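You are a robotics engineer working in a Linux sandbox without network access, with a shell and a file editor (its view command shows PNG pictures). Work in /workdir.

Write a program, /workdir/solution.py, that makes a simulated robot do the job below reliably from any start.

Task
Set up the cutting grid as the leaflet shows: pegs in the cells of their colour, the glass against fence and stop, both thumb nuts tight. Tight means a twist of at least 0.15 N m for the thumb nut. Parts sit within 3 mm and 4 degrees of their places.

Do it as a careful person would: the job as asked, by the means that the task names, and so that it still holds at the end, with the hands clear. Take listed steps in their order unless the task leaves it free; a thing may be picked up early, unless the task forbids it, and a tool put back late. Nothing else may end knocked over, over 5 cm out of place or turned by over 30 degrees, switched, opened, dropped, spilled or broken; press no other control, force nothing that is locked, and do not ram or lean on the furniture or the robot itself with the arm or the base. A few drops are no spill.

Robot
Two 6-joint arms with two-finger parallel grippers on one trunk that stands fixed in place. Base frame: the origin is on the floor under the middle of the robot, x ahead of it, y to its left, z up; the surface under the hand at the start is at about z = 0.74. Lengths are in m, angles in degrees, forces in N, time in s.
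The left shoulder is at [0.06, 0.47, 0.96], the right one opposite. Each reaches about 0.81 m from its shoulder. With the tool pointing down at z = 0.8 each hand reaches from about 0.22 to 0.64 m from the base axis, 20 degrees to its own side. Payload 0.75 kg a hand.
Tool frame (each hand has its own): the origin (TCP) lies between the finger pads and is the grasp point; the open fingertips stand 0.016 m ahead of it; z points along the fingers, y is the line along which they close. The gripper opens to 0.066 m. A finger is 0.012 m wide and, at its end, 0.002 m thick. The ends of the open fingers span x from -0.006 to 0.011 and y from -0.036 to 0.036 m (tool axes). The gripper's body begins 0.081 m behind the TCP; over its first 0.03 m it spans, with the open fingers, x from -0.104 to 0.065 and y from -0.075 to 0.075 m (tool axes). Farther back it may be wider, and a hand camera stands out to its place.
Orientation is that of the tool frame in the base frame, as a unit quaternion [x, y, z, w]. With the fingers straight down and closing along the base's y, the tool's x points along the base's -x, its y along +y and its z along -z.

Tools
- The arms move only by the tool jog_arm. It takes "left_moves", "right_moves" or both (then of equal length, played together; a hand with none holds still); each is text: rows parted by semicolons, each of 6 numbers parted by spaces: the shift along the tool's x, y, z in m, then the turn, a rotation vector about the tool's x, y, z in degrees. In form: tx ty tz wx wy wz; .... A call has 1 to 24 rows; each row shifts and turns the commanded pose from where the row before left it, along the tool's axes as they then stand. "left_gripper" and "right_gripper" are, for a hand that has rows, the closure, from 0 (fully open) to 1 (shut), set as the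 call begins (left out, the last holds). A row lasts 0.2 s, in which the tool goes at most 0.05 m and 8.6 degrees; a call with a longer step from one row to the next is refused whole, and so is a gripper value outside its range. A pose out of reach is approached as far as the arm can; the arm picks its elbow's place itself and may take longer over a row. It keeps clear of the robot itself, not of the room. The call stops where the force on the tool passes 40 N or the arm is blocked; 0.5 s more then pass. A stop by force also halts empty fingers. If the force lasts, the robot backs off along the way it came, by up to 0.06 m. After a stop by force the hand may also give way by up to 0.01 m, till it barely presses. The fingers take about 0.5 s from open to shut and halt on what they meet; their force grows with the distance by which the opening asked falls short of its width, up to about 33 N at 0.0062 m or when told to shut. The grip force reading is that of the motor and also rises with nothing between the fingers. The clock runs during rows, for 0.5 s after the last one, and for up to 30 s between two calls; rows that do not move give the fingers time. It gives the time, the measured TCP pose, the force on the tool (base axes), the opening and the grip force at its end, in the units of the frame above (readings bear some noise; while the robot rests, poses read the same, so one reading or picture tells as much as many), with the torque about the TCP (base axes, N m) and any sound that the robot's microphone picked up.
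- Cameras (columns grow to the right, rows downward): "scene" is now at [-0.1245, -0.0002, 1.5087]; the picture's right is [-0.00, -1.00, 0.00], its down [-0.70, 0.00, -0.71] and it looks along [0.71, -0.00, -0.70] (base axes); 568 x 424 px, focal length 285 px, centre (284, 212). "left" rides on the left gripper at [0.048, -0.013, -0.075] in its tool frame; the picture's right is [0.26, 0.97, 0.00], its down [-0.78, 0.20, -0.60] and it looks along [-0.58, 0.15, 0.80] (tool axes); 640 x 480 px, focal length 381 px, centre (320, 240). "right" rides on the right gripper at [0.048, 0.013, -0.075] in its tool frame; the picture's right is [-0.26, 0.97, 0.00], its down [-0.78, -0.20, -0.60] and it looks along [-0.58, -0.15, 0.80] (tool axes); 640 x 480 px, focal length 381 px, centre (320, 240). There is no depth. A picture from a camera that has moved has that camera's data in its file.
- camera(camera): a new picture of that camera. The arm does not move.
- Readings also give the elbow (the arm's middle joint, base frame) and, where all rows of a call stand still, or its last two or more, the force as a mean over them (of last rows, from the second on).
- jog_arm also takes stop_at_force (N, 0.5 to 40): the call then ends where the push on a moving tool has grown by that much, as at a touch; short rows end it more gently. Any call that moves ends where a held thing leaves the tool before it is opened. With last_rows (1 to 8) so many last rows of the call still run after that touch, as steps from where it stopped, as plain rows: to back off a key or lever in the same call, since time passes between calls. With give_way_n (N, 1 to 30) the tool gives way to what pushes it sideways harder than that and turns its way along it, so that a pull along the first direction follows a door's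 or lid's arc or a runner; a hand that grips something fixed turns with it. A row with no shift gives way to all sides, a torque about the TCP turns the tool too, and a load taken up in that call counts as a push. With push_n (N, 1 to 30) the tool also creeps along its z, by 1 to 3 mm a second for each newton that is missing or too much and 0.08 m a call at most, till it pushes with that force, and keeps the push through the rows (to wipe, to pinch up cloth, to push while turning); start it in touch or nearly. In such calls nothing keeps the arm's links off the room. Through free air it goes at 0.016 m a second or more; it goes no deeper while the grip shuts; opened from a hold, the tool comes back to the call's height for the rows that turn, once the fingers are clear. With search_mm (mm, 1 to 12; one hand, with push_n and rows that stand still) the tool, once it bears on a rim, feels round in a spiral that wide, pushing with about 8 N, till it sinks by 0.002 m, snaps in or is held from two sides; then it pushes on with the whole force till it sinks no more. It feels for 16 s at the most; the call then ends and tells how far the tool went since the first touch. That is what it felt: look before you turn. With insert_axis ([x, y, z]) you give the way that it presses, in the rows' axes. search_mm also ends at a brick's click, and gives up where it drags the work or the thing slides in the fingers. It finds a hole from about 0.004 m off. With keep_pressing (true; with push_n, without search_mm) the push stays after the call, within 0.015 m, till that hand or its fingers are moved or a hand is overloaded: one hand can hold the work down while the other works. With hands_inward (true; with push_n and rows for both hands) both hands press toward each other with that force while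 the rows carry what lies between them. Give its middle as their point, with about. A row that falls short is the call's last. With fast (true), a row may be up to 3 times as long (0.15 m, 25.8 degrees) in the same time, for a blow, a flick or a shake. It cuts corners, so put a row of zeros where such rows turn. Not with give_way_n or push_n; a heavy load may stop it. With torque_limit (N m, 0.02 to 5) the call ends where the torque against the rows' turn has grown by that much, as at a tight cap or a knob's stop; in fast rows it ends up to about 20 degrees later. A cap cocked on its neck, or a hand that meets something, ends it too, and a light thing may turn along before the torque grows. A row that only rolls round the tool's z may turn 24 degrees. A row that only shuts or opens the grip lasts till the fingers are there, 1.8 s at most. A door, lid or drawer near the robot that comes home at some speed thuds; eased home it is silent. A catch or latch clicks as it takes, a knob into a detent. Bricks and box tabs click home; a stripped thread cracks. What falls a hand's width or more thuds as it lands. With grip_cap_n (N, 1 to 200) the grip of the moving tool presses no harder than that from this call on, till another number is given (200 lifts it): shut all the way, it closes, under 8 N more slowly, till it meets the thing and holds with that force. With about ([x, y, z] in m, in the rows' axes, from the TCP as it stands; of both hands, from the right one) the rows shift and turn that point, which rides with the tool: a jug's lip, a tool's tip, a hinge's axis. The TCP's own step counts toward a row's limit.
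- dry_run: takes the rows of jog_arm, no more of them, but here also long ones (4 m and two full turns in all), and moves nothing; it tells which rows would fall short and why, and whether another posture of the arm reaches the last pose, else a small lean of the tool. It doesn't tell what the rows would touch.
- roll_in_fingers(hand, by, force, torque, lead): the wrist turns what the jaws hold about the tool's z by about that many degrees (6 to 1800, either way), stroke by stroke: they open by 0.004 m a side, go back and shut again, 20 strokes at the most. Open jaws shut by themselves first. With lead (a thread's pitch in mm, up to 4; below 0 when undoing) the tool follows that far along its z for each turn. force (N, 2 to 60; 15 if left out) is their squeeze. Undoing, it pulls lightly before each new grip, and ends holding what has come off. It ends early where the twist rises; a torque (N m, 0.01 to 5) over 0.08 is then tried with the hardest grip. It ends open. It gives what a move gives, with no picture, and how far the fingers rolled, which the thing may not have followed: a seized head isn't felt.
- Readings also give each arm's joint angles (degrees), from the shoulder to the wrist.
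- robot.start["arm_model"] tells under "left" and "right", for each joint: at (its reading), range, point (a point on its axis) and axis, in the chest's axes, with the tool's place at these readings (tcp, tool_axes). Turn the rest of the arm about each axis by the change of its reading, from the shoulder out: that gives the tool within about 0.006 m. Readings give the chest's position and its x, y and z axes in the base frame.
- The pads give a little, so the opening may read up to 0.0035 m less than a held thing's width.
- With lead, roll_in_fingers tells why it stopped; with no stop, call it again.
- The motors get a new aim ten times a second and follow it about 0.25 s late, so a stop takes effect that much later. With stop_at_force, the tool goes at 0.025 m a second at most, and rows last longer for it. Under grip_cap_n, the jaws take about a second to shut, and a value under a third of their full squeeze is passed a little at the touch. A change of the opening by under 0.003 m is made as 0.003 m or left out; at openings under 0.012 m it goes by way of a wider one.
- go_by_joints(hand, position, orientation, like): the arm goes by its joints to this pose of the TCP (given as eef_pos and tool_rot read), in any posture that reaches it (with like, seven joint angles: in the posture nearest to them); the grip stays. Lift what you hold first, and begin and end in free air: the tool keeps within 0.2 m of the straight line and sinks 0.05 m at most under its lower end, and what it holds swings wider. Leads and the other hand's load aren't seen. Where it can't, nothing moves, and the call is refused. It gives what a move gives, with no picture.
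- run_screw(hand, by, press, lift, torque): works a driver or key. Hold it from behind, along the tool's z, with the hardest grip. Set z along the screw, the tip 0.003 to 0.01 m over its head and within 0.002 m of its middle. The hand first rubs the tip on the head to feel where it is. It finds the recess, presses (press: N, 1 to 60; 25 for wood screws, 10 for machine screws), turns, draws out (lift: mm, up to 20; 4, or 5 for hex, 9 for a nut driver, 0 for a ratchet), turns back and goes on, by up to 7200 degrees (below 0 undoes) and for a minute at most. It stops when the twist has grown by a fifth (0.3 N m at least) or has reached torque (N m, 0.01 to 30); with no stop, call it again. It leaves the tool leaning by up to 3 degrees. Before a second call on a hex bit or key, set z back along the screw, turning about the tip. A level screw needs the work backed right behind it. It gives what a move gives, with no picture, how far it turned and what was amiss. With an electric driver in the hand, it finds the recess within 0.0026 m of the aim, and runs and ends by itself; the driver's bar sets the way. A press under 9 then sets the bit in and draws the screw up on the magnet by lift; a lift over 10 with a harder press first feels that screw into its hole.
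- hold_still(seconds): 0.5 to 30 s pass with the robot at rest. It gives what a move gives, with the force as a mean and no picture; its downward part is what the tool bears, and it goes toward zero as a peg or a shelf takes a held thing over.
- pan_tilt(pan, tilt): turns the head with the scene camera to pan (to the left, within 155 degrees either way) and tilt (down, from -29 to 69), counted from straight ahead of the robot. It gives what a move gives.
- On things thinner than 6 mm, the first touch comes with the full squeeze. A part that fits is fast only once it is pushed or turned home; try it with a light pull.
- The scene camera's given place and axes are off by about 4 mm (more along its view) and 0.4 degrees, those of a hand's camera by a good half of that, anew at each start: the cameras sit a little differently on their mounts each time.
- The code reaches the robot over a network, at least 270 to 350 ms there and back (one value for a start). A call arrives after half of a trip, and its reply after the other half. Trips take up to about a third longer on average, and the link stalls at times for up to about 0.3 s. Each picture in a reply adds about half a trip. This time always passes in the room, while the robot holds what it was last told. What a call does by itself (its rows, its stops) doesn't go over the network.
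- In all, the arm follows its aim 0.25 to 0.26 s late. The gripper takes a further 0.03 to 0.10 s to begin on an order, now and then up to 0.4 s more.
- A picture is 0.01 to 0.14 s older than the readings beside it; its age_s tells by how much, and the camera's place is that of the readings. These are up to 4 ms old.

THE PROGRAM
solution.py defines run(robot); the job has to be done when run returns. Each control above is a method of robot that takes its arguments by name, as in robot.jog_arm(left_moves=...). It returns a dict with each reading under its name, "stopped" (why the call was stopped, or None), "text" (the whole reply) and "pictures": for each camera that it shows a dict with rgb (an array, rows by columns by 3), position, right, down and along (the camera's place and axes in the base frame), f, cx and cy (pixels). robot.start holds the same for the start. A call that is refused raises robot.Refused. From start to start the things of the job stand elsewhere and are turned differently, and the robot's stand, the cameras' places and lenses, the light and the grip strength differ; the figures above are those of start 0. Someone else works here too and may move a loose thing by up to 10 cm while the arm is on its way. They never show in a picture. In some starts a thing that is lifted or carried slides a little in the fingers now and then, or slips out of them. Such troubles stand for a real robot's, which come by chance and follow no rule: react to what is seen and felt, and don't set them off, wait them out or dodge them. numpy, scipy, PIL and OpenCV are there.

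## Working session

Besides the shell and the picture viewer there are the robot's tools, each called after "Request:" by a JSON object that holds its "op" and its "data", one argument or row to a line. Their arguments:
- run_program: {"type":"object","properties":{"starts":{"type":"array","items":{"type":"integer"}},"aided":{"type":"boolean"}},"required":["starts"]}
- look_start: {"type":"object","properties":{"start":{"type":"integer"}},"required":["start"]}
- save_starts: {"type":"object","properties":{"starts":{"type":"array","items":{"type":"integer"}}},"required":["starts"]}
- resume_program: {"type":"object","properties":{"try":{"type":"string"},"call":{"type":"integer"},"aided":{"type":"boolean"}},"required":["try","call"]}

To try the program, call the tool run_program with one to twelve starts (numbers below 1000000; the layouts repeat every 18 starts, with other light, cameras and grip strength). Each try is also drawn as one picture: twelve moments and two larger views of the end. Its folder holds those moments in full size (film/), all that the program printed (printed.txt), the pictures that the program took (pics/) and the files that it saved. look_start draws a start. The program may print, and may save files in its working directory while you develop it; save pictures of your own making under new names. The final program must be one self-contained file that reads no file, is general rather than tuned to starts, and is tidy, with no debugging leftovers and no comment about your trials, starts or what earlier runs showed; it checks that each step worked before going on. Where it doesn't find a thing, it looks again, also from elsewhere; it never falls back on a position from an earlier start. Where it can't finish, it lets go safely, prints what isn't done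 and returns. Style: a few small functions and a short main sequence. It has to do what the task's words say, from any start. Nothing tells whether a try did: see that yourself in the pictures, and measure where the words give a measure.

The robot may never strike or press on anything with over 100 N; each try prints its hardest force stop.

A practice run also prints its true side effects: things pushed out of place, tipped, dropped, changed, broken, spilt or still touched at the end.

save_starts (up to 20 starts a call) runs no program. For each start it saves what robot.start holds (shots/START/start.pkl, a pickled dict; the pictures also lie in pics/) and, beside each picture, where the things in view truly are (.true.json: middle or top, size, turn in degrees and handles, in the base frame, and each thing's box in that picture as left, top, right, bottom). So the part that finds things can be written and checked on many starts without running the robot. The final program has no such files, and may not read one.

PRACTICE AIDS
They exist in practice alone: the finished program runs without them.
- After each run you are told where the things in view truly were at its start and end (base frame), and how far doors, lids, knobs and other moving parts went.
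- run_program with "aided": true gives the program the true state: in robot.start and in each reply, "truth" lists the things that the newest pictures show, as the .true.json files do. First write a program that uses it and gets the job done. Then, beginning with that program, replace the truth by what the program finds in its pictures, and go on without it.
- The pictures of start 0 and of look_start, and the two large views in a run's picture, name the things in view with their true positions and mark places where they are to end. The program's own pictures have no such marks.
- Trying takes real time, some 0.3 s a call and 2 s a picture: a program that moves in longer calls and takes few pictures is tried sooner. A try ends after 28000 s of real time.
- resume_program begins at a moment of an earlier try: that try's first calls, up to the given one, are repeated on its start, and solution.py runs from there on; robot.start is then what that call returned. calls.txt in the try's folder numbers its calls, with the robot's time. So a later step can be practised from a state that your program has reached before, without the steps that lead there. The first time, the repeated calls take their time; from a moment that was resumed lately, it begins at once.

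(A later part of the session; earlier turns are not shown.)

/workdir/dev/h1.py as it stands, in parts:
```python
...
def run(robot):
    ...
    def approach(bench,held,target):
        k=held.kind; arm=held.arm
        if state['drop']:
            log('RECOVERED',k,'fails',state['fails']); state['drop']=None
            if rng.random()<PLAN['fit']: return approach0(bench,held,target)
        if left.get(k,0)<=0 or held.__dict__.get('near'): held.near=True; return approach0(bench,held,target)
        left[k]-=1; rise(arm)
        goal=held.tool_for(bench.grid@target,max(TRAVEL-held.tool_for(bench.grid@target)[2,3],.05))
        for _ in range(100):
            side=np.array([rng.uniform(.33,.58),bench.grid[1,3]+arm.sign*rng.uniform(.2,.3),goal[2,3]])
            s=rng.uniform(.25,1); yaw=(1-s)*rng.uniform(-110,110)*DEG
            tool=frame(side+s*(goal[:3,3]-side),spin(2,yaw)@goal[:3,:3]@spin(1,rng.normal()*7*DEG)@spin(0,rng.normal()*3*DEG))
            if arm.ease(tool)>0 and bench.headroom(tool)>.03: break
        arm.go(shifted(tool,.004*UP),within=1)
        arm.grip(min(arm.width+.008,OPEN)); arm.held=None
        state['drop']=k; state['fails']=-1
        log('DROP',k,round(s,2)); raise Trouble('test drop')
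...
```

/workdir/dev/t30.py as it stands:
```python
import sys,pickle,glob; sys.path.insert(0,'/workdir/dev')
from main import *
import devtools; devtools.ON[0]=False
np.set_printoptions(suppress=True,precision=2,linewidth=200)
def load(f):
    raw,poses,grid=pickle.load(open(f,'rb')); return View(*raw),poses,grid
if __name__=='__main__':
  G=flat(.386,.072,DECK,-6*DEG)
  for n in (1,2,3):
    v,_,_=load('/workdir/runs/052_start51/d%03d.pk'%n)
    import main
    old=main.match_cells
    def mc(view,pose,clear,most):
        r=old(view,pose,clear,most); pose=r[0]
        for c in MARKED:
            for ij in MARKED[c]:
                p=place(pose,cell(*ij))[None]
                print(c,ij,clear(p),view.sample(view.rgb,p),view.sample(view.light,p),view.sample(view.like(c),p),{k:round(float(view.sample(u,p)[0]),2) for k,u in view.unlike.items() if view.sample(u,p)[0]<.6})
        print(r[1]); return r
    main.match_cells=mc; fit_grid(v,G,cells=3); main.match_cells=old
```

Request:
{"op": "run_program", "data": {
  "starts": [133,134,135,136,137,138,139,140,141,142],
  "aided": true
}}

```text
start 133: the program ran to its end; ended at 1755 s after 848 calls; force stops 0; side effects: none; picture: runs/060_start133/film.png
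truly, at the start (base frame, m): waffle cutting grid middle [0.469, 0.076, 0.748], turned 84.0 degrees; squaring fence middle [0.404, 0.421, 0.752], turned -67.0 degrees; glass stop middle [0.413, 0.321, 0.753], turned -118.0 degrees; bar foot middle [0.344, 0.373, 0.757], turned -71.0 degrees; bar foot middle [0.361, -0.225, 0.757], turned 55.0 degrees; long teal glass strip middle [0.564, 0.383, 0.759], turned -90.0 degrees; guide bar middle [0.621, -0.275, 0.747], turned 118.0 degrees; thumb nut middle [0.442, -0.114, 0.748], turned -108.0 degrees; thumb nut middle [0.618, -0.172, 0.748], turned -63.0 degrees
truly, at the end (base frame, m): waffle cutting grid middle [0.362, -0.058, 0.748], turned 85.0 degrees; squaring fence middle [0.399, -0.142, 0.758], turned -95.0 degrees; glass stop middle [0.351, -0.175, 0.759], turned -95.0 degrees; bar foot middle [0.442, -0.065, 0.763], turned -95.0 degrees; bar foot middle [0.281, -0.05, 0.763], turned 85.0 degrees; long teal glass strip middle [0.37, -0.082, 0.757], turned 84.0 degrees; guide bar middle [0.361, -0.057, 0.767], turned -95.0 degrees; thumb nut middle [0.432, -0.474, 0.748], turned -162.0 degrees; thumb nut middle [0.618, -0.172, 0.748], turned -63.0 degrees; strip rest middle [0.564, 0.383, 0.749], turned -90.0 degrees
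all recovered

start 134: the program ran to its end; ended at 2199 s after 1037 calls; force stops 0; side effects: none; picture: runs/060_start134/film.png
truly, at the start (base frame, m): waffle cutting grid middle [0.423, 0.103, 0.748], turned -95.0 degrees; squaring fence middle [0.347, 0.403, 0.752], turned 151.0 degrees; glass stop middle [0.42, 0.333, 0.753], turned -149.0 degrees; bar foot middle [0.473, 0.37, 0.757], turned 115.0 degrees; bar foot middle [0.5, -0.231, 0.757], turned 23.0 degrees; long teal glass strip middle [0.554, 0.361, 0.759], turned -98.0 degrees; guide bar middle [0.638, -0.234, 0.747], turned -140.0 degrees; thumb nut middle [0.588, -0.092, 0.748], turned 94.0 degrees; thumb nut middle [0.336, -0.094, 0.748], turned 112.0 degrees
truly, at the end (base frame, m): waffle cutting grid middle [0.338, -0.014, 0.748], turned -94.0 degrees; squaring fence middle [0.299, 0.07, 0.758], turned 86.0 degrees; glass stop middle [0.347, 0.103, 0.759], turned -94.0 degrees; bar foot middle [0.419, -0.02, 0.763], turned 86.0 degrees; bar foot middle [0.257, -0.008, 0.763], turned 85.0 degrees; long teal glass strip middle [0.328, 0.01, 0.757], turned -94.0 degrees; guide bar middle [0.563, -0.409, 0.747], turned -90.0 degrees; thumb nut middle [0.588, -0.092, 0.748], turned 94.0 degrees; thumb nut middle [0.424, -0.467, 0.748], turned 106.0 degrees; strip rest middle [0.554, 0.361, 0.749], turned -98.0 degrees
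STUCK bar the bar has slipped in the fingers

start 135: the program ran to its end; ended at 2049 s after 976 calls; force stops 0; side effects: none; picture: runs/060_start135/film.png
truly, at the start (base frame, m): waffle cutting grid middle [0.502, 0.084, 0.748], turned -85.0 degrees; squaring fence middle [0.462, 0.355, 0.752], turned -169.0 degrees; glass stop middle [0.452, 0.298, 0.753], turned -28.0 degrees; bar foot middle [0.368, 0.44, 0.757], turned 17.0 degrees; bar foot middle [0.329, 0.099, 0.757], turned 104.0 degrees; long teal glass strip middle [0.662, 0.349, 0.759], turned -118.0 degrees; guide bar middle [0.311, -0.145, 0.747], turned 2.0 degrees; thumb nut middle [0.393, -0.123, 0.748], turned -59.0 degrees; thumb nut middle [0.414, -0.187, 0.748], turned -71.0 degrees
truly, at the end (base frame, m): waffle cutting grid middle [0.354, -0.002, 0.748], turned -86.0 degrees; squaring fence middle [0.303, 0.075, 0.758], turned 94.0 degrees; glass stop middle [0.345, 0.115, 0.759], turned -86.0 degrees; bar foot middle [0.435, 0.004, 0.763], turned -86.0 degrees; bar foot middle [0.273, -0.008, 0.763], turned 94.0 degrees; long teal glass strip middle [0.341, 0.02, 0.757], turned 94.0 degrees; guide bar middle [0.355, -0.003, 0.767], turned -85.0 degrees; thumb nut middle [0.422, -0.397, 0.748], turned -129.0 degrees; thumb nut middle [0.414, -0.187, 0.748], turned -71.0 degrees
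all recovered

start 136: the program ran to its end; ended at 1671 s after 811 calls; force stops 0; side effects: none; picture: runs/060_start136/film.png
truly, at the start (base frame, m): waffle cutting grid middle [0.466, -0.043, 0.748], turned -91.0 degrees; squaring fence middle [0.367, 0.228, 0.752], turned 101.0 degrees; glass stop middle [0.446, 0.193, 0.753], turned -172.0 degrees; bar foot middle [0.29, 0.034, 0.757], turned 174.0 degrees; bar foot middle [0.404, -0.251, 0.757], turned 29.0 degrees; long teal glass strip middle [0.612, 0.25, 0.759], turned -78.0 degrees; guide bar middle [0.487, -0.313, 0.747], turned 3.0 degrees; thumb nut middle [0.342, -0.307, 0.748], turned 78.0 degrees; thumb nut middle [0.664, -0.371, 0.748], turned 59.0 degrees; strip rest middle [0.612, 0.25, 0.749], turned -78.0 degrees; cutting grid leaflet middle [0.743, -0.09, 0.873], turned -81.0 degrees
truly, at the end (base frame, m): 
STUCK bar the bar has slipped in the fingers

start 137: the program ran to its end; ended at 1462 s after 719 calls; force stops 0; side effects: none; picture: runs/060_start137/film.png
truly, at the start (base frame, m): waffle cutting grid middle [0.491, 0.093, 0.748], turned -88.0 degrees; squaring fence middle [0.417, 0.379, 0.752], turned -128.0 degrees; glass stop middle [0.499, 0.333, 0.753], turned -14.0 degrees; bar foot middle [0.272, 0.245, 0.757], turned 65.0 degrees; bar foot middle [0.442, -0.136, 0.757], turned -156.0 degrees; long teal glass strip middle [0.57, 0.364, 0.759], turned -83.0 degrees; guide bar middle [0.667, -0.238, 0.747], turned 83.0 degrees; thumb nut middle [0.526, -0.139, 0.748], turned -26.0 degrees; thumb nut middle [0.58, -0.126, 0.748], turned 11.0 degrees; strip rest middle [0.57, 0.364, 0.749], turned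 -83.0 degrees
truly, at the end (base frame, m): waffle cutting grid middle [0.339, -0.051, 0.748], turned -89.0 degrees; squaring fence middle [0.293, 0.029, 0.758], turned 90.0 degrees; glass stop middle [0.337, 0.066, 0.759], turned 91.0 degrees; bar foot middle [0.42, -0.05, 0.763], turned -89.0 degrees; bar foot middle [0.258, -0.052, 0.763], turned -89.0 degrees; long teal glass strip middle [0.327, -0.028, 0.757], turned -90.0 degrees; guide bar middle [0.34, -0.05, 0.767], turned 91.0 degrees; thumb nut middle [0.526, -0.139, 0.748], turned -26.0 degrees; thumb nut middle [0.58, -0.126, 0.748], turned 11.0 degrees; strip rest middle [0.57, 0.364, 0.749], turned -83.0 degrees
all recovered

start 138: the program ran to its end; ended at 1889 s after 1014 calls; force stops 0; side effects: none; picture: runs/060_start138/film.png
truly, at the start (base frame, m): waffle cutting grid middle [0.438, -0.031, 0.748], turned -22.0 degrees; squaring fence middle [0.326, 0.255, 0.752], turned 95.0 degrees; glass stop middle [0.406, 0.167, 0.753], turned -137.0 degrees; bar foot middle [0.446, 0.272, 0.757], turned -10.0 degrees; bar foot middle [0.332, -0.307, 0.757], turned 98.0 degrees; long teal glass strip middle [0.567, 0.238, 0.759], turned -117.0 degrees; guide bar middle [0.537, -0.342, 0.747], turned 5.0 degrees; thumb nut middle [0.378, -0.323, 0.748], turned -171.0 degrees; thumb nut middle [0.431, -0.282, 0.748], turned -120.0 degrees; strip rest middle [0.567, 0.238, 0.749], turned -117.0 degrees; cutting grid leaflet middle [0.762, -0.128, 0.873], turned -83.0 degrees
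truly, at the end (base frame, m): waffle cutting grid middle [0.376, 0.011, 0.748], turned -22.0 degrees; squaring fence middle [0.285, -0.001, 0.758], turned 158.0 degrees; glass stop middle [0.267, 0.055, 0.759], turned 158.0 degrees; bar foot middle [0.407, 0.086, 0.763], turned -22.0 degrees; bar foot middle [0.346, -0.064, 0.763], turned -22.0 degrees; long teal glass strip middle [0.351, 0.009, 0.757], turned -23.0 degrees; guide bar middle [0.537, -0.342, 0.747], turned 5.0 degrees; thumb nut middle [0.378, -0.323, 0.748], turned -171.0 degrees; thumb nut middle [0.431, -0.282, 0.748], turned -120.0 degrees
STUCK None the glass does not sit right

start 139: the program ran to its end; ended at 1706 s after 813 calls; force stops 0; side effects: none; picture: runs/060_start139/film.png
truly, at the start (base frame, m): waffle cutting grid middle [0.434, 0.103, 0.748], turned -3.0 degrees; squaring fence middle [0.318, 0.433, 0.752], turned 54.0 degrees; glass stop middle [0.569, 0.28, 0.753], turned -168.0 degrees; bar foot middle [0.36, 0.315, 0.757], turned 155.0 degrees; bar foot middle [0.436, -0.093, 0.757], turned 20.0 degrees; long teal glass strip middle [0.589, 0.409, 0.759], turned -84.0 degrees; guide bar middle [0.509, -0.231, 0.747], turned 111.0 degrees; thumb nut middle [0.6, -0.051, 0.748], turned -123.0 degrees; thumb nut middle [0.572, -0.126, 0.748], turned 84.0 degrees
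truly, at the end (base frame, m): waffle cutting grid middle [0.368, -0.094, 0.748], turned -4.0 degrees; squaring fence middle [0.284, -0.134, 0.758], turned -4.0 degrees; glass stop middle [0.251, -0.086, 0.759], turned 176.0 degrees; bar foot middle [0.363, -0.175, 0.763], turned 176.0 degrees; bar foot middle [0.373, -0.013, 0.763], turned -4.0 degrees; long teal glass strip middle [0.344, -0.103, 0.757], turned -4.0 degrees; guide bar middle [0.368, -0.093, 0.767], turned -4.0 degrees; thumb nut middle [0.6, -0.051, 0.748], turned -123.0 degrees; thumb nut middle [0.572, -0.126, 0.748], turned 84.0 degrees; strip rest middle [0.589, 0.409, 0.749], turned -84.0 degrees
all recovered

start 140: the program ran to its end; ended at 866 s after 413 calls; force stops 0; side effects: none; picture: runs/060_start140/film.png
truly, at the start (base frame, m): waffle cutting grid middle [0.438, 0.119, 0.748], turned -7.0 degrees; squaring fence middle [0.289, 0.444, 0.752], turned -105.0 degrees; glass stop middle [0.384, 0.282, 0.753], turned -105.0 degrees; bar foot middle [0.361, 0.516, 0.757], turned 143.0 degrees; bar foot middle [0.289, -0.048, 0.757], turned 0.0 degrees; long teal glass strip middle [0.581, 0.385, 0.759], turned -80.0 degrees; guide bar middle [0.48, -0.081, 0.747], turned -98.0 degrees; thumb nut middle [0.428, -0.18, 0.748], turned -61.0 degrees; thumb nut middle [0.564, -0.231, 0.748], turned -112.0 degrees; cutting grid leaflet middle [0.744, 0.073, 0.873], turned -93.0 degrees
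truly, at the end (base frame, m): waffle cutting grid middle [0.424, 0.135, 0.748], turned -7.0 degrees; squaring fence middle [0.338, 0.099, 0.758], turned 173.0 degrees; glass stop middle [0.307, 0.148, 0.759], turned 174.0 degrees; bar foot middle [0.414, 0.054, 0.763], turned 174.0 degrees; bar foot middle [0.433, 0.215, 0.763], turned -7.0 degrees; long teal glass strip middle [0.449, 0.259, 0.751], turned -7.0 degrees; guide bar middle [0.48, -0.081, 0.747], turned -98.0 degrees; thumb nut middle [0.428, -0.18, 0.748], turned -61.0 degrees; thumb nut middle [0.564, -0.231, 0.748], turned -112.0 degrees; strip rest middle [0.581, 0.385, 0.749], turned -80.0 degrees
STUCK glass the fingers did not get the glass

start 141: the program ran to its end; ended at 2203 s after 1125 calls; force stops 0; side effects: none; picture: runs/060_start141/film.png
truly, at the start (base frame, m): waffle cutting grid middle [0.386, 0.072, 0.748], turned -6.0 degrees; squaring fence middle [0.329, 0.443, 0.752], turned 78.0 degrees; glass stop middle [0.416, 0.304, 0.753], turned -140.0 degrees; bar foot middle [0.276, 0.267, 0.757], turned -138.0 degrees; bar foot middle [0.469, -0.221, 0.757], turned -92.0 degrees; long teal glass strip middle [0.585, 0.314, 0.759], turned -127.0 degrees; guide bar middle [0.479, -0.094, 0.747], turned -86.0 degrees; thumb nut middle [0.296, -0.148, 0.748], turned -102.0 degrees; thumb nut middle [0.547, -0.196, 0.748], turned 144.0 degrees; strip rest middle [0.585, 0.314, 0.749], turned -127.0 degrees; cutting grid leaflet middle [0.718, -0.017, 0.873], turned -97.0 degrees
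truly, at the end (base frame, m): waffle cutting grid middle [0.358, 0.0, 0.748], turned -5.0 degrees; squaring fence middle [0.273, -0.037, 0.758], turned -5.0 degrees; glass stop middle [0.241, 0.011, 0.759], turned 175.0 degrees; bar foot middle [0.351, -0.081, 0.763], turned 175.0 degrees; bar foot middle [0.366, 0.08, 0.763], turned -5.0 degrees; long teal glass strip middle [0.334, -0.009, 0.757], turned -5.0 degrees; guide bar middle [0.43, -0.409, 0.747], turned -105.0 degrees; thumb nut middle [0.339, -0.485, 0.748], turned -160.0 degrees; thumb nut middle [0.547, -0.196, 0.748], turned 144.0 degrees
STUCK None the glass does not sit right

start 142: the program ran to its end; ended at 1490 s after 719 calls; force stops 0; side effects: none; picture: runs/060_start142/film.png
truly, at the start (base frame, m): waffle cutting grid middle [0.39, 0.006, 0.748], turned -99.0 degrees; squaring fence middle [0.326, 0.314, 0.752], turned 28.0 degrees; glass stop middle [0.304, 0.23, 0.753], turned 34.0 degrees; bar foot middle [0.677, 0.299, 0.757], turned 78.0 degrees; bar foot middle [0.54, -0.19, 0.757], turned 4.0 degrees; long teal glass strip middle [0.477, 0.322, 0.759], turned -78.0 degrees; guide bar middle [0.599, -0.333, 0.747], turned 56.0 degrees; thumb nut middle [0.471, -0.24, 0.748], turned -9.0 degrees; thumb nut middle [0.426, -0.349, 0.748], turned -147.0 degrees
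truly, at the end (base frame, m): waffle cutting grid middle [0.337, -0.018, 0.748], turned -98.0 degrees; squaring fence middle [0.305, 0.068, 0.758], turned -98.0 degrees; glass stop middle [0.354, 0.098, 0.759], turned 82.0 degrees; bar foot middle [0.258, -0.006, 0.763], turned -98.0 degrees; bar foot middle [0.418, -0.03, 0.763], turned -98.0 degrees; long teal glass strip middle [0.33, 0.006, 0.757], turned -98.0 degrees; guide bar middle [0.339, -0.017, 0.767], turned 82.0 degrees; thumb nut middle [0.471, -0.24, 0.748], turned -9.0 degrees; thumb nut middle [0.426, -0.349, 0.748], turned -147.0 degrees; strip rest middle [0.477, 0.322, 0.749], turned -78.0 degrees
all recovered
```

```bash
cd /workdir/dev; for s in 133 134 135 136 137 138 139 140 141 142; do echo "== $s"; grep -E 'TROUBLE|DROP|RECOVERED|UNSEAT|STUCK|CHECK (glass|bar)' /workdir/runs/060_start$s/log.txt | grep -v 'test drop' | sed 's/TROUBLE the //; s/has slipped in the fingers/SL/; s/RECOVERED/REC/; s/  CHECK/CK/' | tr '\n' '|' | cut -c1-1100; echo; done
```

```text
== 133
stop is not where it was seen |DROP glass 0.81|REC glass fails 0|CK glass 1 [-0.1  -0.46 -0.1 ]|UNSEAT glass|fingers did not get the glass |DROP glass 0.88|REC glass fails 0|DROP glass 0.64|REC glass fails 0|DROP glass 0.38|REC glass fails 0|CK glass 1 [-0.19 -0.32  0.  ]|DROP bar 0.7|REC bar fails 0|bar SL |DROP bar 0.31|REC bar fails 0|CK bar 0.97 [-1.14 -0.92  0.  ]|UNSEAT bar|DROP bar 0.95|REC bar fails 0|DROP bar 0.61|REC bar fails 0|CK bar 0.94 [ 1.12 -1.15 -0.05]|

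== 134
DROP glass 0.65|REC glass fails 0|DROP glass 0.51|REC glass fails 0|CK glass 1 [ 0.08  0.46 -0.  ]|UNSEAT glass|DROP glass 0.86|REC glass fails 0|DROP glass 0.35|fingers did not get the glass |fingers did not get the glass |fingers did not get the glass |fingers did not get the glass |REC glass fails 4|CK glass 1 [ 0.29  0.38 -0.07]|right arm was stopped on its way |bar SL |bar SL |bar SL |bar SL |DROP bar 0.47|fingers did not get the bar |fingers did not get the bar |bar SL |bar SL |bar SL |STUCK bar|

== 135
DROP glass 0.97|REC glass fails 0|CK glass 1 [0.09 0.16 0.03]|UNSEAT glass|DROP glass 0.91|REC glass fails 0|DROP glass 0.78|REC glass fails 0|CK glass 1 [ 0.03  0.09 -0.08]|UNSEAT glass|DROP glass 0.25|glass SL |REC glass fails 1|glass SL |glass SL |left arm was stopped on its way |left arm was stopped on its way |CK glass 1 [ 0.08  0.06 -0.01]|DROP bar 0.9|REC bar fails 0|CK bar 0.92 [-1.08  0.96  0.15]|UNSEAT bar|DROP bar 0.66|REC bar fails 0|CK bar 0.94 [ 0.29 -0.13  0.62]|UNSEAT bar|DROP bar 0.73|REC bar fails 0|DROP bar 0.39|REC bar fails 0|CK bar 0.95 [ 1.16 -0.47  0.42]|

== 136
DROP glass 0.81|REC glass fails 0|DROP glass 0.66|REC glass fails 0|CK glass 1 [ 0.05  0.75 -0.18]|UNSEAT glass|DROP glass 0.55|REC glass fails 0|DROP glass 0.47|REC glass fails 0|glass SL |CK glass 1 [ 0.24  0.78 -0.12]|DROP bar 0.8|bar SL |bar SL |bar SL |bar SL |bar SL |STUCK bar|

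== 137
foot is not where it was seen |DROP glass 0.55|fingers did not get the glass |REC glass fails 1|DROP glass 0.67|REC glass fails 0|DROP glass 1.0|REC glass fails 0|CK glass 1 [ 0.01  0.65 -0.04]|UNSEAT glass|DROP glass 0.38|REC glass fails 0|CK glass 1 [ 0.51  0.58 -0.07]|DROP bar 0.64|REC bar fails 0|DROP bar 0.73|REC bar fails 0|DROP bar 0.34|REC bar fails 0|DROP bar 0.66|REC bar fails 0|CK bar 0.96 [1.28 0.84 0.21]|

== 138
DROP glass 0.32|REC glass fails 0|DROP glass 0.74|REC glass fails 0|CK glass 1 [ 3.41 -0.35 -0.36]|glass does not sit right |DROP glass 0.25|REC glass fails 0|CK glass 1 [ 3.4  -0.35 -0.39]|glass does not sit right |DROP glass 0.95|REC glass fails 0|CK glass 1 [ 3.4  -0.27 -0.42]|glass does not sit right |CK glass 1 [ 3.28 -0.33 -0.37]|glass does not sit right |CK glass 1 [ 3.42 -0.15 -0.25]|glass does not sit right |CK glass 1 [ 3.75 -0.3  -0.29]|glass does not sit right |CK glass 1 [ 3.23 -0.3  -0.19]|glass does not sit right |CK glass 1 [ 3.33 -0.3  -0.32]|glass does not sit right |CK glass 1 [ 3.38  0.15 -0.44]|glass does not sit right |CK glass 1 [ 3.66 -0.31 -0.84]|glass does not sit right |CK glass 1 [ 3.1  -0.27 -0.15]|glass does not sit right |CK glass 1 [ 3.61  0.13 -0.18]|glass does not sit right |CK glass 1 [ 3.29 -0.25 -0.42]|glass does not sit right |CK glass 1 [ 3.51 -0.37 -0.51]|glass does not sit right |CK glass 1 [ 3.41 -0.39 -0.76]|glass does not sit right |STUCK None|

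== 139
DROP glass 0.76|REC glass fails 0|DROP glass 0.33|REC glass fails 0|CK glass 1 [ 1.1  -0.42 -0.18]|UNSEAT glass|DROP glass 0.78|REC glass fails 0|DROP glass 0.86|REC glass fails 0|CK glass 1 [ 1.02 -0.48 -0.15]|bar is not where it was seen |DROP bar 0.57|REC bar fails 0|DROP bar 0.5|fingers did not get the bar |REC bar fails 1|DROP bar 0.61|REC bar fails 0|bar SL |DROP bar 0.51|REC bar fails 0|CK bar 0.95 [ 0.72  0.43 -0.  ]|

== 140
DROP glass 0.61|fingers did not get the glass |fingers did not get the glass |fingers did not get the glass |fingers did not get the glass |fingers did not get the glass |STUCK glass|

== 141
nut SL |DROP glass 0.53|grid is not in sight |REC glass fails 1|DROP glass 0.57|fingers did not get the glass |REC glass fails 1|DROP glass 0.8|REC glass fails 0|DROP glass 0.49|REC glass fails 0|CK glass 1 [ 1.92  0.46 -0.14]|glass does not sit right |CK glass 1 [ 1.64 -0.43 -0.1 ]|glass does not sit right |CK glass 1 [ 1.8 -0.5 -0.3]|glass does not sit right |CK glass 1 [ 1.67  0.03 -0.08]|glass does not sit right |CK glass 1 [ 1.69 -0.4  -0.07]|glass does not sit right |CK glass 1 [ 1.31 -0.46 -0.65]|glass does not sit right |CK glass 1 [ 1.66 -0.43 -0.09]|glass does not sit right |CK glass 1 [ 1.58 -0.37 -0.23]|glass does not sit right |CK glass 1 [ 1.79 -0.68 -1.24]|glass does not sit right |CK glass 1 [ 1.68 -0.43 -0.43]|glass does not sit right |CK glass 1 [ 1.65 -0.08 -0.38]|glass does not sit right |CK glass 1 [ 1.6  -0.19 -0.02]|glass does not sit right |CK glass 1 [ 1.47 -0.41 -0.08]|glass does not sit right |STUCK None|

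== 142
DROP glass 0.49|REC glass fails 0|CK glass 1 [-0.08  0.29 -0.14]|UNSEAT glass|DROP glass 0.31|REC glass fails 0|DROP glass 0.33|REC glass fails 0|DROP glass 0.93|REC glass fails 0|CK glass 1 [ 0.47  0.26 -0.76]|glass does not sit right |fingers did not get the glass |CK glass 1 [-0.15  0.81 -0.04]|DROP bar 0.37|REC bar fails 0|DROP bar 0.68|REC bar fails 0|DROP bar 0.59|REC bar fails 0|DROP bar 0.61|REC bar fails 0|CK bar 0.94 [1.11 1.08 0.08]|
```

```bash
cd /workdir/dev; W=150 ./lx 060 138 'CHECK glass' 14 2 1; W=150 ./lx 060 141 'CHECK glass' 4 1 1; cat show.py; diff <(sed -n '/def edges/,/return self.points/p' src_056/e_parts.py) <(sed -n '/def edges/,/return self.points/p' src/e_parts.py); sed -n '/def locate/,/return pose/p' src_056/g_hand.py;  sed -n '/def refine/,/return pose/p' src_056/e_parts.py
```

```text
  miss [ 1.09 -0.88 36.24 -0.39 -0.29  0.14] [ 2.4 -2.8  2.7] [d065]
  in hand glass 0.0492 -0.0
   grid fit 233 233 misfit 0.0 [-0.3 -0.2 -0.3 -0.  -0.  -0. ]
  miss [-0.04  1.    4.89  0.26 -0.02 -0.07] [-7.9 11.5  1.8] [d066]
   grid fit 243 244 misfit 0.0 [ 0.1  0.  -0.   0.   0.   0. ]
  miss [ 1.16 -0.06  5.93  0.19 -0.5   0.09] [ 3.1 -3.7  2.7]
   grid fit 273 273 misfit 0.0 [ 0.1  0.1 -0.1 -0.  -0.  -0. ]
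  miss [-1.19 -0.3   2.04  0.12  0.3  -0.39] [-9.6 14.8  2. ]
   grid fit 265 265 misfit 0.0 [ 0.1 -0.1  0.  -0.  -0.  -0. ]
  miss [-1.15 -0.63  1.67 -0.07  0.38 -0.18] [ 4.  -3.4  3.1]
   grid fit 264 264 misfit 0.0 [-0.4 -0.1  0.5  0.   0.   0. ]
  miss [-1.24 -0.59  0.79 -0.11  0.38 -0.02] [ 6.8 -5.8  3.6]
   grid fit 589 589 misfit 0.0 [ 0.8  0.1 -0.  -0.1 -0.  -0. ] [d067]
  locate glass 0.85 0.84 [ 3.02 -1.63  0.   -0.   -0.   -0.36] z 16.2 [d068]
  CHECK glass 1 [ 3.41 -0.35 -0.36]
TROUBLE the glass does not sit right 
TRUTH grid(390 10 -22) fence[-81 -45 -10 0] stop[-117 0 -10 -0] foot[1 81 -10 0] foot[0 -81 -10 0] glass[-22 -11 0 0]
   press 0.7 [-1.9  8.   2.7]
   press 0.3 [-2.1  7.1  4.2]
   grid fit 520 520 misfit 0.0 [ 0.5 -0.1  0.4 -0.1 -0.   0. ] [d094]
  locate glass 0.97 0.87 [ 1.96  0.26 -0.   -0.   -0.   -0.14] z 16.3 [d095]
  CHECK glass 1 [ 1.92  0.46 -0.14]
TROUBLE the glass does not sit right 
import sys,glob; sys.path.insert(0,'/workdir/dev')
from common import *
# show.py SCALE RUN[_start]:n,n,n ...
sc=float(sys.argv[1]); ims=[]
for arg in sys.argv[2:]:
    r,ns=arg.split(':'); r=r.split('_'); d=sorted(glob.glob('/workdir/runs/%s_start%s'%(r[0],r[1] if len(r)>1 else '*')))[-1]
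    for a in ns.split(','):
        for f in sorted(glob.glob(d+'/d%03d_*.jpg'%int(a)) if a.isdigit() else glob.glob(d+'/'+a)):
            im=cv2.resize(np.array(Image.open(f).convert('RGB')),(int(640*sc),int(480*sc)),interpolation=cv2.INTER_AREA); cv2.putText(im,d.split('start')[-1]+' '+f.split('/')[-1][:-4],(4,im.shape[0]-6),0,.5,(255,255,0)); ims.append(im)
sheet(ims,min(len(ims),max(1,int(1950/ims[0].shape[1]))),'/workdir/dev/v.png')
4c4
<         Edges of faces that are seen nearly edge-on are left out: such faces mirror the room.
---
>         Edges of tall faces that are seen nearly edge-on are left out: such faces mirror the room.
12c12
<         rim = (facing.max(1) > GRAZING) & ((facing.min(1) < 0) | self.flat) & (self.hole | ~covered)
---
>         rim = (facing.max(1) > GRAZING * (self.size[2] > 0.004)) & ((facing.min(1) < 0) | self.flat) & (self.hole | ~covered)
def locate(view, kind, guesses, radius, turn):
    """Pose of a part that stands upright near one of these guesses, at its height."""
    like, fits = view.like(SHAPES[kind].colour), []
    for guess in guesses:
        shape = SHAPES[kind].body if TABLE + 0.003 < guess[2, 3] < DECK - 0.005 else SHAPES[kind]
        poses = [guess @ flat(0, 0, 0, a * turn) for a in np.linspace(-1, 1, 7 + 6 * int(turn > 20 * DEG))]
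        pose, _ = refine(view, shape, search(view, shape, like, poses, lattice(radius, radius / 12))[0])
        pose, contrast = search(view, shape, like, [pose], np.outer(np.linspace(-0.25, 0.25, 91) * shape.size[0], pose[:3, 0]))
        fits.append((*refine(view, shape, pose), contrast))
    pose, share, contrast = max(fits, key=lambda fit: fit[1] + fit[2])
    log('  locate', kind, round(contrast, 2), round(share, 2), gap(pose, guess) / UNITS); draw(view, [(shape, pose)], 'loc_' + kind)  #DEV
    if contrast < 0.3 or share < 0.4:
        raise Trouble(f"the {kind} is not where it was seen")
    return pose
def refine(view, shape, guess):
    """Fit the outline of an upright part at the height of the guess; also the share that fits."""
    pose, stiffness = guess, np.array([1e5, 1e5, 4e10, 1e8, 1e8, 4])
    for reach in (10, 10, 7, 5, 3, 3, 2, 2):
        _, uv, normals, rates = shape.edges(view, pose)
        shifts, found = find_edges(view, shape.colour, uv, normals, reach)
        found &= view.clear(uv + normals * shifts[:, None])
        step = robust_step(rates, shifts, found, reach / 1.5, stiffness, gap(inverse(pose) @ guess, np.eye(4)))
        pose = pose @ nudge(step)
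    seen = view.clear(uv)
    return pose, np.sum(seen & found & (np.abs(shifts - rates @ step) < 1.2)) / max(seen.sum(), 25)
```

```bash
cd /workdir/dev; python show.py 1.3 060_138:68 060_141:95; cat t53.py; cat common.py; cat devtools.py
```

```text
import sys,glob,re,time; sys.path.insert(0,'/workdir/dev')
from t30 import *
import main
R={}
main.log=lambda *a: R.__setitem__('l',a)
for kind in sys.argv[1:]:
  rows=[]
  for f in sorted(glob.glob('/workdir/runs/056_start*/d*_loc_%s.jpg'%kind)):
    v,(p,),_=load(f[:f.index('_loc')]+'.pk'); t=time.time()
    hi=v.tool[2,3]>.85
    try: q=locate(v,kind,[p@flat(.004,-.003,0,2*DEG)],.03 if hi else .008,(15 if hi else 3)*DEG)
    except Trouble: q=None
    c,s,g=R['l'][2:5]
    if q is not None: g=gap(inverse(p)@q,np.eye(4))/UNITS
    rows.append((c,s,*abs(g),hi,time.time()-t))
    if q is None or c<.55 or abs(g[:3]).max()>4 : print(f[14:],c,s,g,int(hi))
  X=np.array(rows)
  for hi in (1,0): r=X[X[:,-2]==hi]; print(kind,hi,len(r),np.median(r,0),np.quantile(r,.9,0)[2:8])
import json,pickle,numpy as np,cv2
from PIL import Image
from scipy.spatial.transform import Rotation as Rot
def truth(s):
    T={}
    for c in ['scene','left','right']:
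        for t in json.load(open(f'/workdir/shots/{s}/pics/000_{c}.true.json'))['things']:
            T[(t['name'],tuple(t['centre']))]=t
    return list(T.values())
def start(s): return pickle.load(open(f'/workdir/shots/{s}/start.pkl','rb'))
def proj(p,X):
    d=np.asarray(X,float)-p['position']
    z=d@p['along']
    return np.stack([p['cx']+p['f']*(d@p['right'])/z,p['cy']+p['f']*(d@p['down'])/z],-1)
def Rz(a): return Rot.from_euler('z',a,degrees=True).as_matrix()
def loadpic(path):
    p=json.load(open(path.replace('.png','.json')))
    for k in('position','right','down','along'): p[k]=np.array(p[k])
    p['rgb']=np.array(Image.open(path).convert('RGB'))
    return p
def sheet(ims,cols,path):
    h=max(i.shape[0] for i in ims); w=max(i.shape[1] for i in ims)
    rows=(len(ims)+cols-1)//cols
    S=np.zeros((rows*h,cols*w,3),np.uint8)
    for k,i in enumerate(ims): S[k//cols*h:k//cols*h+i.shape[0],k%cols*w:k%cols*w+i.shape[1]]=i
    Image.fromarray(S).save(path)
def replay(arm,path,width=.066):
    p=loadpic(path)
    class R:
        def camera(s,camera): return {'pictures':{camera:p}}
    arm.robot=R(); arm.width=width; return arm.look()
import numpy as np,cv2
from PIL import Image
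np.set_printoptions(suppress=True,linewidth=200,precision=2)
N=[0]; ON=[True]
def log(*a):
    if ON[0]: print(*a,file=open('log.txt','a'))
def draw(v,items,name=None,grid=None):
    if not ON[0]: return
    import main
    im=np.clip(v.rgb*1.4,0,255).astype(np.uint8); im[v.hidden>0]//=2; im[v.hidden>0,2]+=40
    def dots(uv,c):
        for p in uv[(np.abs(uv)<2000).all(1)]: cv2.circle(im,tuple(np.int32(p*16)),12,c,-1,cv2.LINE_AA,4)
    if grid is not None: P=main.place(grid,main.WALLS); dots(v.pixels(P[v.sees(P)]),(255,0,255))
    for shape,pose,*c in items:
        dots(shape.edges(v,pose)[1],c[0] if c else (0,255,255))
    if name:
        N[0]+=1; Image.fromarray(im).save('d%03d_%s.jpg'%(N[0],name),quality=90); log('      [d%03d]'%N[0])
        if name[:3] in('loc','gri','che','sli','sur','cal','wat'):
            import pickle; p=dict(v.raw[0]); p['rgb']=np.array(p['rgb']); pickle.dump(((p,)+v.raw[1:],[it[1] for it in items],grid),open('d%03d.pk'%N[0],'wb'))
    return im
```

View /workdir/dev/v.png

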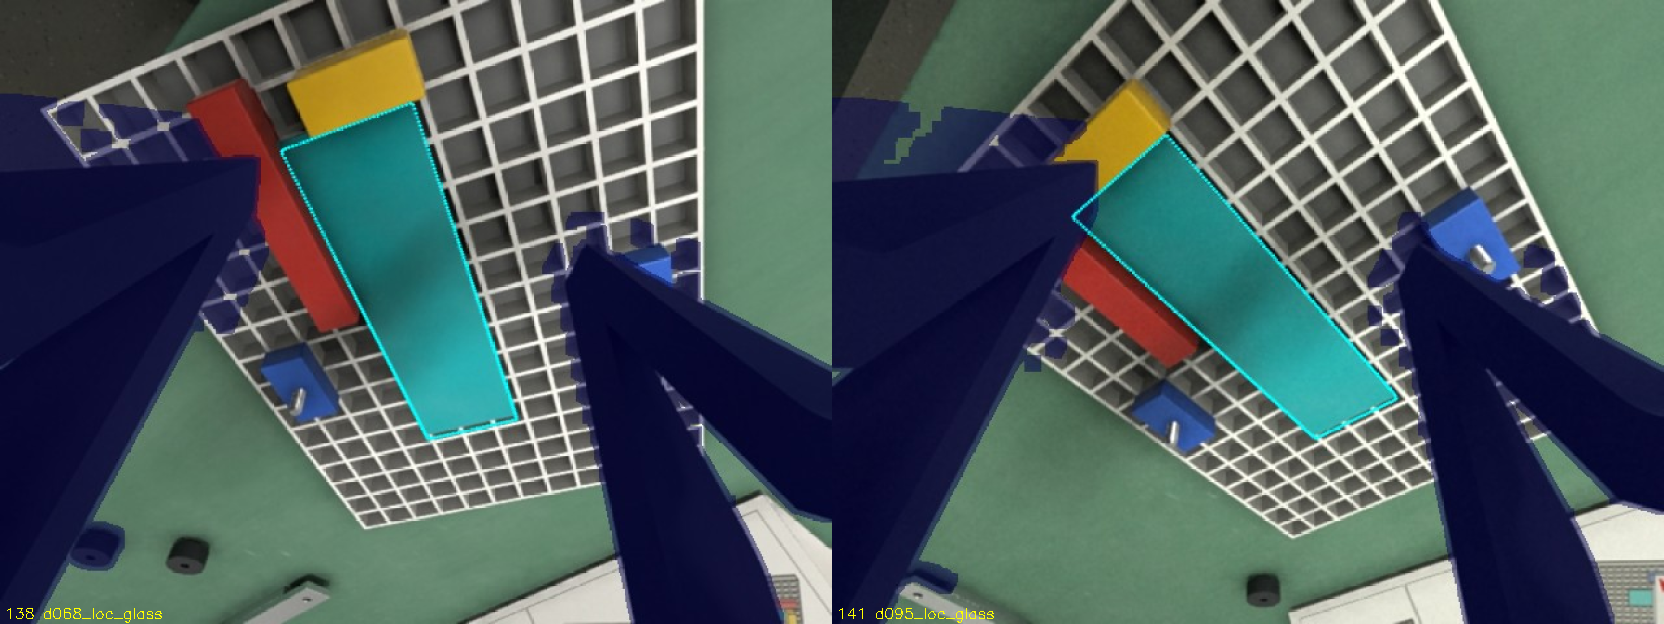

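```bash
cd /workdir/dev; W=170 ./lx 060 136 'DROP bar' 0 45 1 | grep -v -E 'scene|survey|press'; echo; W=170 ./lx 060 134 'right arm was stopped' 12 40 1 | grep -v -E 'scene|survey|press'; echo;  W=170 ./lx 060 140 'DROP glass' 0 40 1 | grep -v -E 'scene|survey|press'
```

```text
DROP bar 0.8
TROUBLE test drop 
TRUTH grid(342 -17 -90) fence[-81 -44 -10 -1] stop[-117 1 -10 0] foot[-0 -81 -10 0] foot[1 81 -10 0] glass[-23 -11 0 -1] bar[81 -3 0 -12] TILT bar 172 at [0.339, -0.098, 
===== job bar right [ 0.33 -0.1 ] [ 0.35 -0.02]
   grid fit 498 583 misfit 0.0 [ 0.3  0.   0.1  0.  -0.   0. ] [d108]
  locate bar 0.26 0.61 [-11.56 -12.09  15.     0.     0.    -0.58] z 33.0 [d109]
  grasp 0.4 along 0.0 pitch 0 [53.91 43.49 85.38  0.   51.13 66.5 ] [57.6  59.96 56.22  0.05 63.81 57.99] 0.135
  locate bar 0.6 0.76 [ 11.74  12.53 -15.    -0.    -0.     0.3 ] z 18.0 [d110]
  at grasp [ 0.98  2.59  0.76  0.15 -0.04 -0.08] [-2.3 -3.1  4.1] raised 0.0
  at grasp [-0.87 -0.99  0.25 -0.18  0.1   0.03] [-0.6 -1.   3.9] raised 0.0
  gripped bar 0.0234 [ 0.   -0.69  0.    0.04  0.   -0.01] row -4.66149781578435 [d111]
  in hand bar 0.0234 nan [d112]
TROUBLE the bar has slipped in the fingers 
===== aside bar False [ 0.42 -0.48]
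TRUTH grid(342 -17 -90) fence[-81 -44 -10 -1] stop[-117 1 -10 0] foot[-0 -81 -10 0] foot[1 81 -10 0] glass[-23 -11 0 -1] TILT bar 180 at [0.431, -0.484, 0.747]
===== job bar right [ 0.42 -0.49] [ 0.35 -0.02]
   grid fit 585 585 misfit 0.0 [-0.1 -0.   0.2  0.   0.  -0. ] [d114]
  locate bar 0.79 0.62 [ 3.46  1.83  0.   -0.   -0.   -0.84] z 0.0 [d115]
  grasp 0.2 along -0.0 pitch 0 [ -2.46  38.13 104.99  -0.    36.88  -1.63] [57.61 59.92 56.26  0.05 63.81 58.02] 0.102
  locate bar 0.99 0.9 [-7.85 -0.78  0.99 -0.2   0.    0.79] z 1.0 [d116]
  at grasp [ 0.19  0.26  0.64  0.05 -0.13  0.16] [ 0.3 -0.3  5.2] raised 0.0
  gripped bar 0.0234 [ 0.   -0.59  0.    0.13 -0.    0.01] row -7.748526461409117 [d117]
  in hand bar 0.0234 0.84 [d118]
TROUBLE the bar has slipped in the fingers 
===== aside bar False [ 0.42 -0.41]
TRUTH grid(342 -17 -90) fence[-81 -44 -10 -1] stop[-117 1 -10 0] foot[-0 -81 -10 0] foot[1 81 -10 0] glass[-23 -11 0 -1] TILT bar 180 at [0.429, -0.409, 0.747]
===== job bar right [ 0.42 -0.41] [ 0.35 -0.02]

===== job bar right [ 0.46 -0.41] [ 0.34 -0.01]
   grid fit 574 574 misfit 0.0 [-0.1 -0.1 -0.3  0.   0.   0. ] [d128]
  locate bar 0.98 0.99 [ 7.06  1.   -0.81  1.5  -0.4  -0.31] z -0.8 [d129]
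  grasp 0.3 along 0.0 pitch 0 [ 7.33 42.68 95.91  2.19 40.84 35.99] [58.61 59.62 56.81  0.05 63.57 62.7 ] 0.098
  locate bar 0.99 1.0 [-0.77  0.36 -1.03 -1.46  0.59  0.15] z -1.8 [d130]
  at grasp [-1.43 -0.35 -0.33 -0.09  0.35  0.04] [-1.8  0.9  4.4] raised 0.0
  gripped bar 0.0237 [ 0.   -1.26  0.    0.3   0.   -0.13] row -1.686979171232585 [d131]
  in hand bar 0.0237 -0.08
TROUBLE the right arm was stopped on its way 
TRUTH grid(338 -14 -94) fence[-81 -45 -10 0] stop[-117 1 -10 0] foot[0 81 -10 0] foot[-0 -81 -10 -1] glass[-23 -11 0 0] TILT bar 180 at [0.478, -0.323, 0.747]
===== job bar right [ 0.49 -0.33] [ 0.34 -0.01]
   grid fit 594 594 misfit 0.0 [ 0.   0.3  0.1 -0.  -0.  -0. ] [d133]
  locate bar 0.8 0.59 [-15.69   8.26   0.     0.    -0.     2.7 ] z 0.0 [d134]
  grasp 0.3 along 0.0 pitch 0 [19.15 47.04 86.77  0.   46.18 34.44] [58.63 59.65 56.73  0.03 63.62 62.74] 0.102
  locate bar 0.99 0.87 [-7.38  2.7  -1.13  0.14  0.74  0.12] z -1.1 [d135]
  at grasp [ 0.73  0.65  0.61  0.4  -0.12  0.18] [ 1.3 -0.4  3.9] raised 0.0
  gripped bar 0.0234 [ 0.    0.67  0.   -0.35  0.   -0.24] row -8.201885373619326 [d136]
  in hand bar 0.0234 0.07 [d137]
TROUBLE the bar has slipped in the fingers 
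===== aside bar False [ 0.42 -0.39]
TRUTH grid(338 -14 -94) fence[-81 -45 -10 0] stop[-117 1 -10 0] foot[0 81 -10 0] foot[-0 -81 -10 -1] glass[-23 -11 0 0] TILT bar 180 at [0.43, -0.394, 0.747]
===== job bar right [ 0.42 -0.4 ] [ 0.34 -0.01]
   grid fit 596 596 misfit 0.0 [ 0.1 -0.1  0.1 -0.  -0.  -0. ] [d139]
  locate bar 0.87 0.71 [ 8.11  0.11  0.    0.   -0.    3.21] z 0.0 [d140]
  grasp 0.3 along 0.0 pitch 0 [ 11.37  38.84 103.5    0.    37.66  26.15] [58.62 59.62 56.75  0.02 63.62 62.75] 0.102
  locate bar 0.99 0.87 [-6.14  2.44 -0.96  0.17  0.77 -0.37] z -1.0 [d141]
  at grasp [-0.67  0.24 -0.37 -0.05  0.14 -0.09] [-0.9 -0.1  4.6] raised 0.0
  gripped bar 0.0234 [ 0.    0.73  0.   -0.14 -0.   -0.28] row -8.168775524784188 [d142] [d143]
TROUBLE the bar has slipped in the fingers 
TRUTH grid(338 -14 -94) fence[-81 -45 -10 0] stop[-117 1 -10 0] foot[0 81 -10 0] foot[-0 -81 -10 -1] glass[-23 -11 0 0] TILT bar 180 at [0.426, -0.393, 0.747]
===== job bar right [ 0.42 -0.4 ] [ 0.34 -0.01]
   grid fit 563 563 misfit 0.0 [-0.1  0.1 -0.1  0.   0.   0. ] [d145]

DROP glass 0.61
TROUBLE test drop 
TRUTH grid(424 135 -7) fence[-81 -45 -10 0] stop[-118 -1 -10 1] foot[-0 -82 -10 1] foot[-1 81 -10 0] TILT glass 22 at [0.447, 0.258, 0.751]
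===== job glass left [0.43 0.25] [0.39 0.12]
   grid fit 782 797 misfit 0.0 [ 0.  -0.1 -0.1  0.   0.  -0. ] [d054]
  locate glass 1.0 0.98 [ 10.42  10.1   -9.56 -19.92   2.3    0.08] z 8.4 [d055]
  grasp 6.7 along -0.025 pitch 0 [-19.1   48.61  86.7  -28.85  43.92   7.68] [-44.2   54.81  68.95   0.02  56.24 -37.11] 0.068
  locate glass 1.0 0.99 [-1.88  0.26  0.11 -1.63  0.43 -0.12] z 8.6 [d056]
  at grasp [-1.19  0.78  1.42 -0.14  0.56  0.42] [-1.1  0.6  7.6] raised 4.0
  width 0.0
TROUBLE the fingers did not get the glass 
TRUTH grid(424 135 -7) fence[-81 -45 -10 0] stop[-118 -1 -10 1] foot[-0 -82 -10 1] foot[-1 81 -10 0] TILT glass 23 at [0.447, 0.257, 0.751]
===== job glass left [0.43 0.24] [0.39 0.12]
   grid fit 773 793 misfit 0.0 [ 0.1 -0.1  0.1 -0.  -0.   0. ] [d058]
  locate glass 1.0 0.99 [ 12.95  10.05  -9.74 -21.73   2.23  -0.9 ] z 8.3 [d059]
  grasp 7.8 along -0.025 pitch 0 [-18.53  48.8   86.95 -31.59  43.96  11.34] [-44.19  54.82  68.91   0.01  56.27 -37.11] 0.064
  locate glass 0.99 0.99 [-2.15  0.08  0.42 -1.03  0.58 -0.11] z 8.7 [d060]
  at grasp [ 0.43  1.03  1.66  0.01 -0.23  0.31] [-2.4  1.2 10. ] raised 4.0
  at grasp [ 0.42 -0.72  1.75  0.   -0.21 -0.17] [-6.1  4.5 10.2] raised 4.0
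  at grasp [ 0.93  0.53  1.75 -0.03 -0.43 -0.13] [-1.4  0.3  7.4] raised 4.0
  width 0.0
TROUBLE the fingers did not get the glass 
TRUTH grid(424 135 -7) fence[-81 -45 -10 0] stop[-118 -1 -10 1] foot[-0 -82 -10 1] foot[-1 81 -10 0] TILT glass 23 at [0.447, 0.257, 0.751]
```

```bash
cd /workdir/dev; python show.py 1.0 060_134:129,134,135,136 060_140:56 059_132:32
```

```text
(no output)
```

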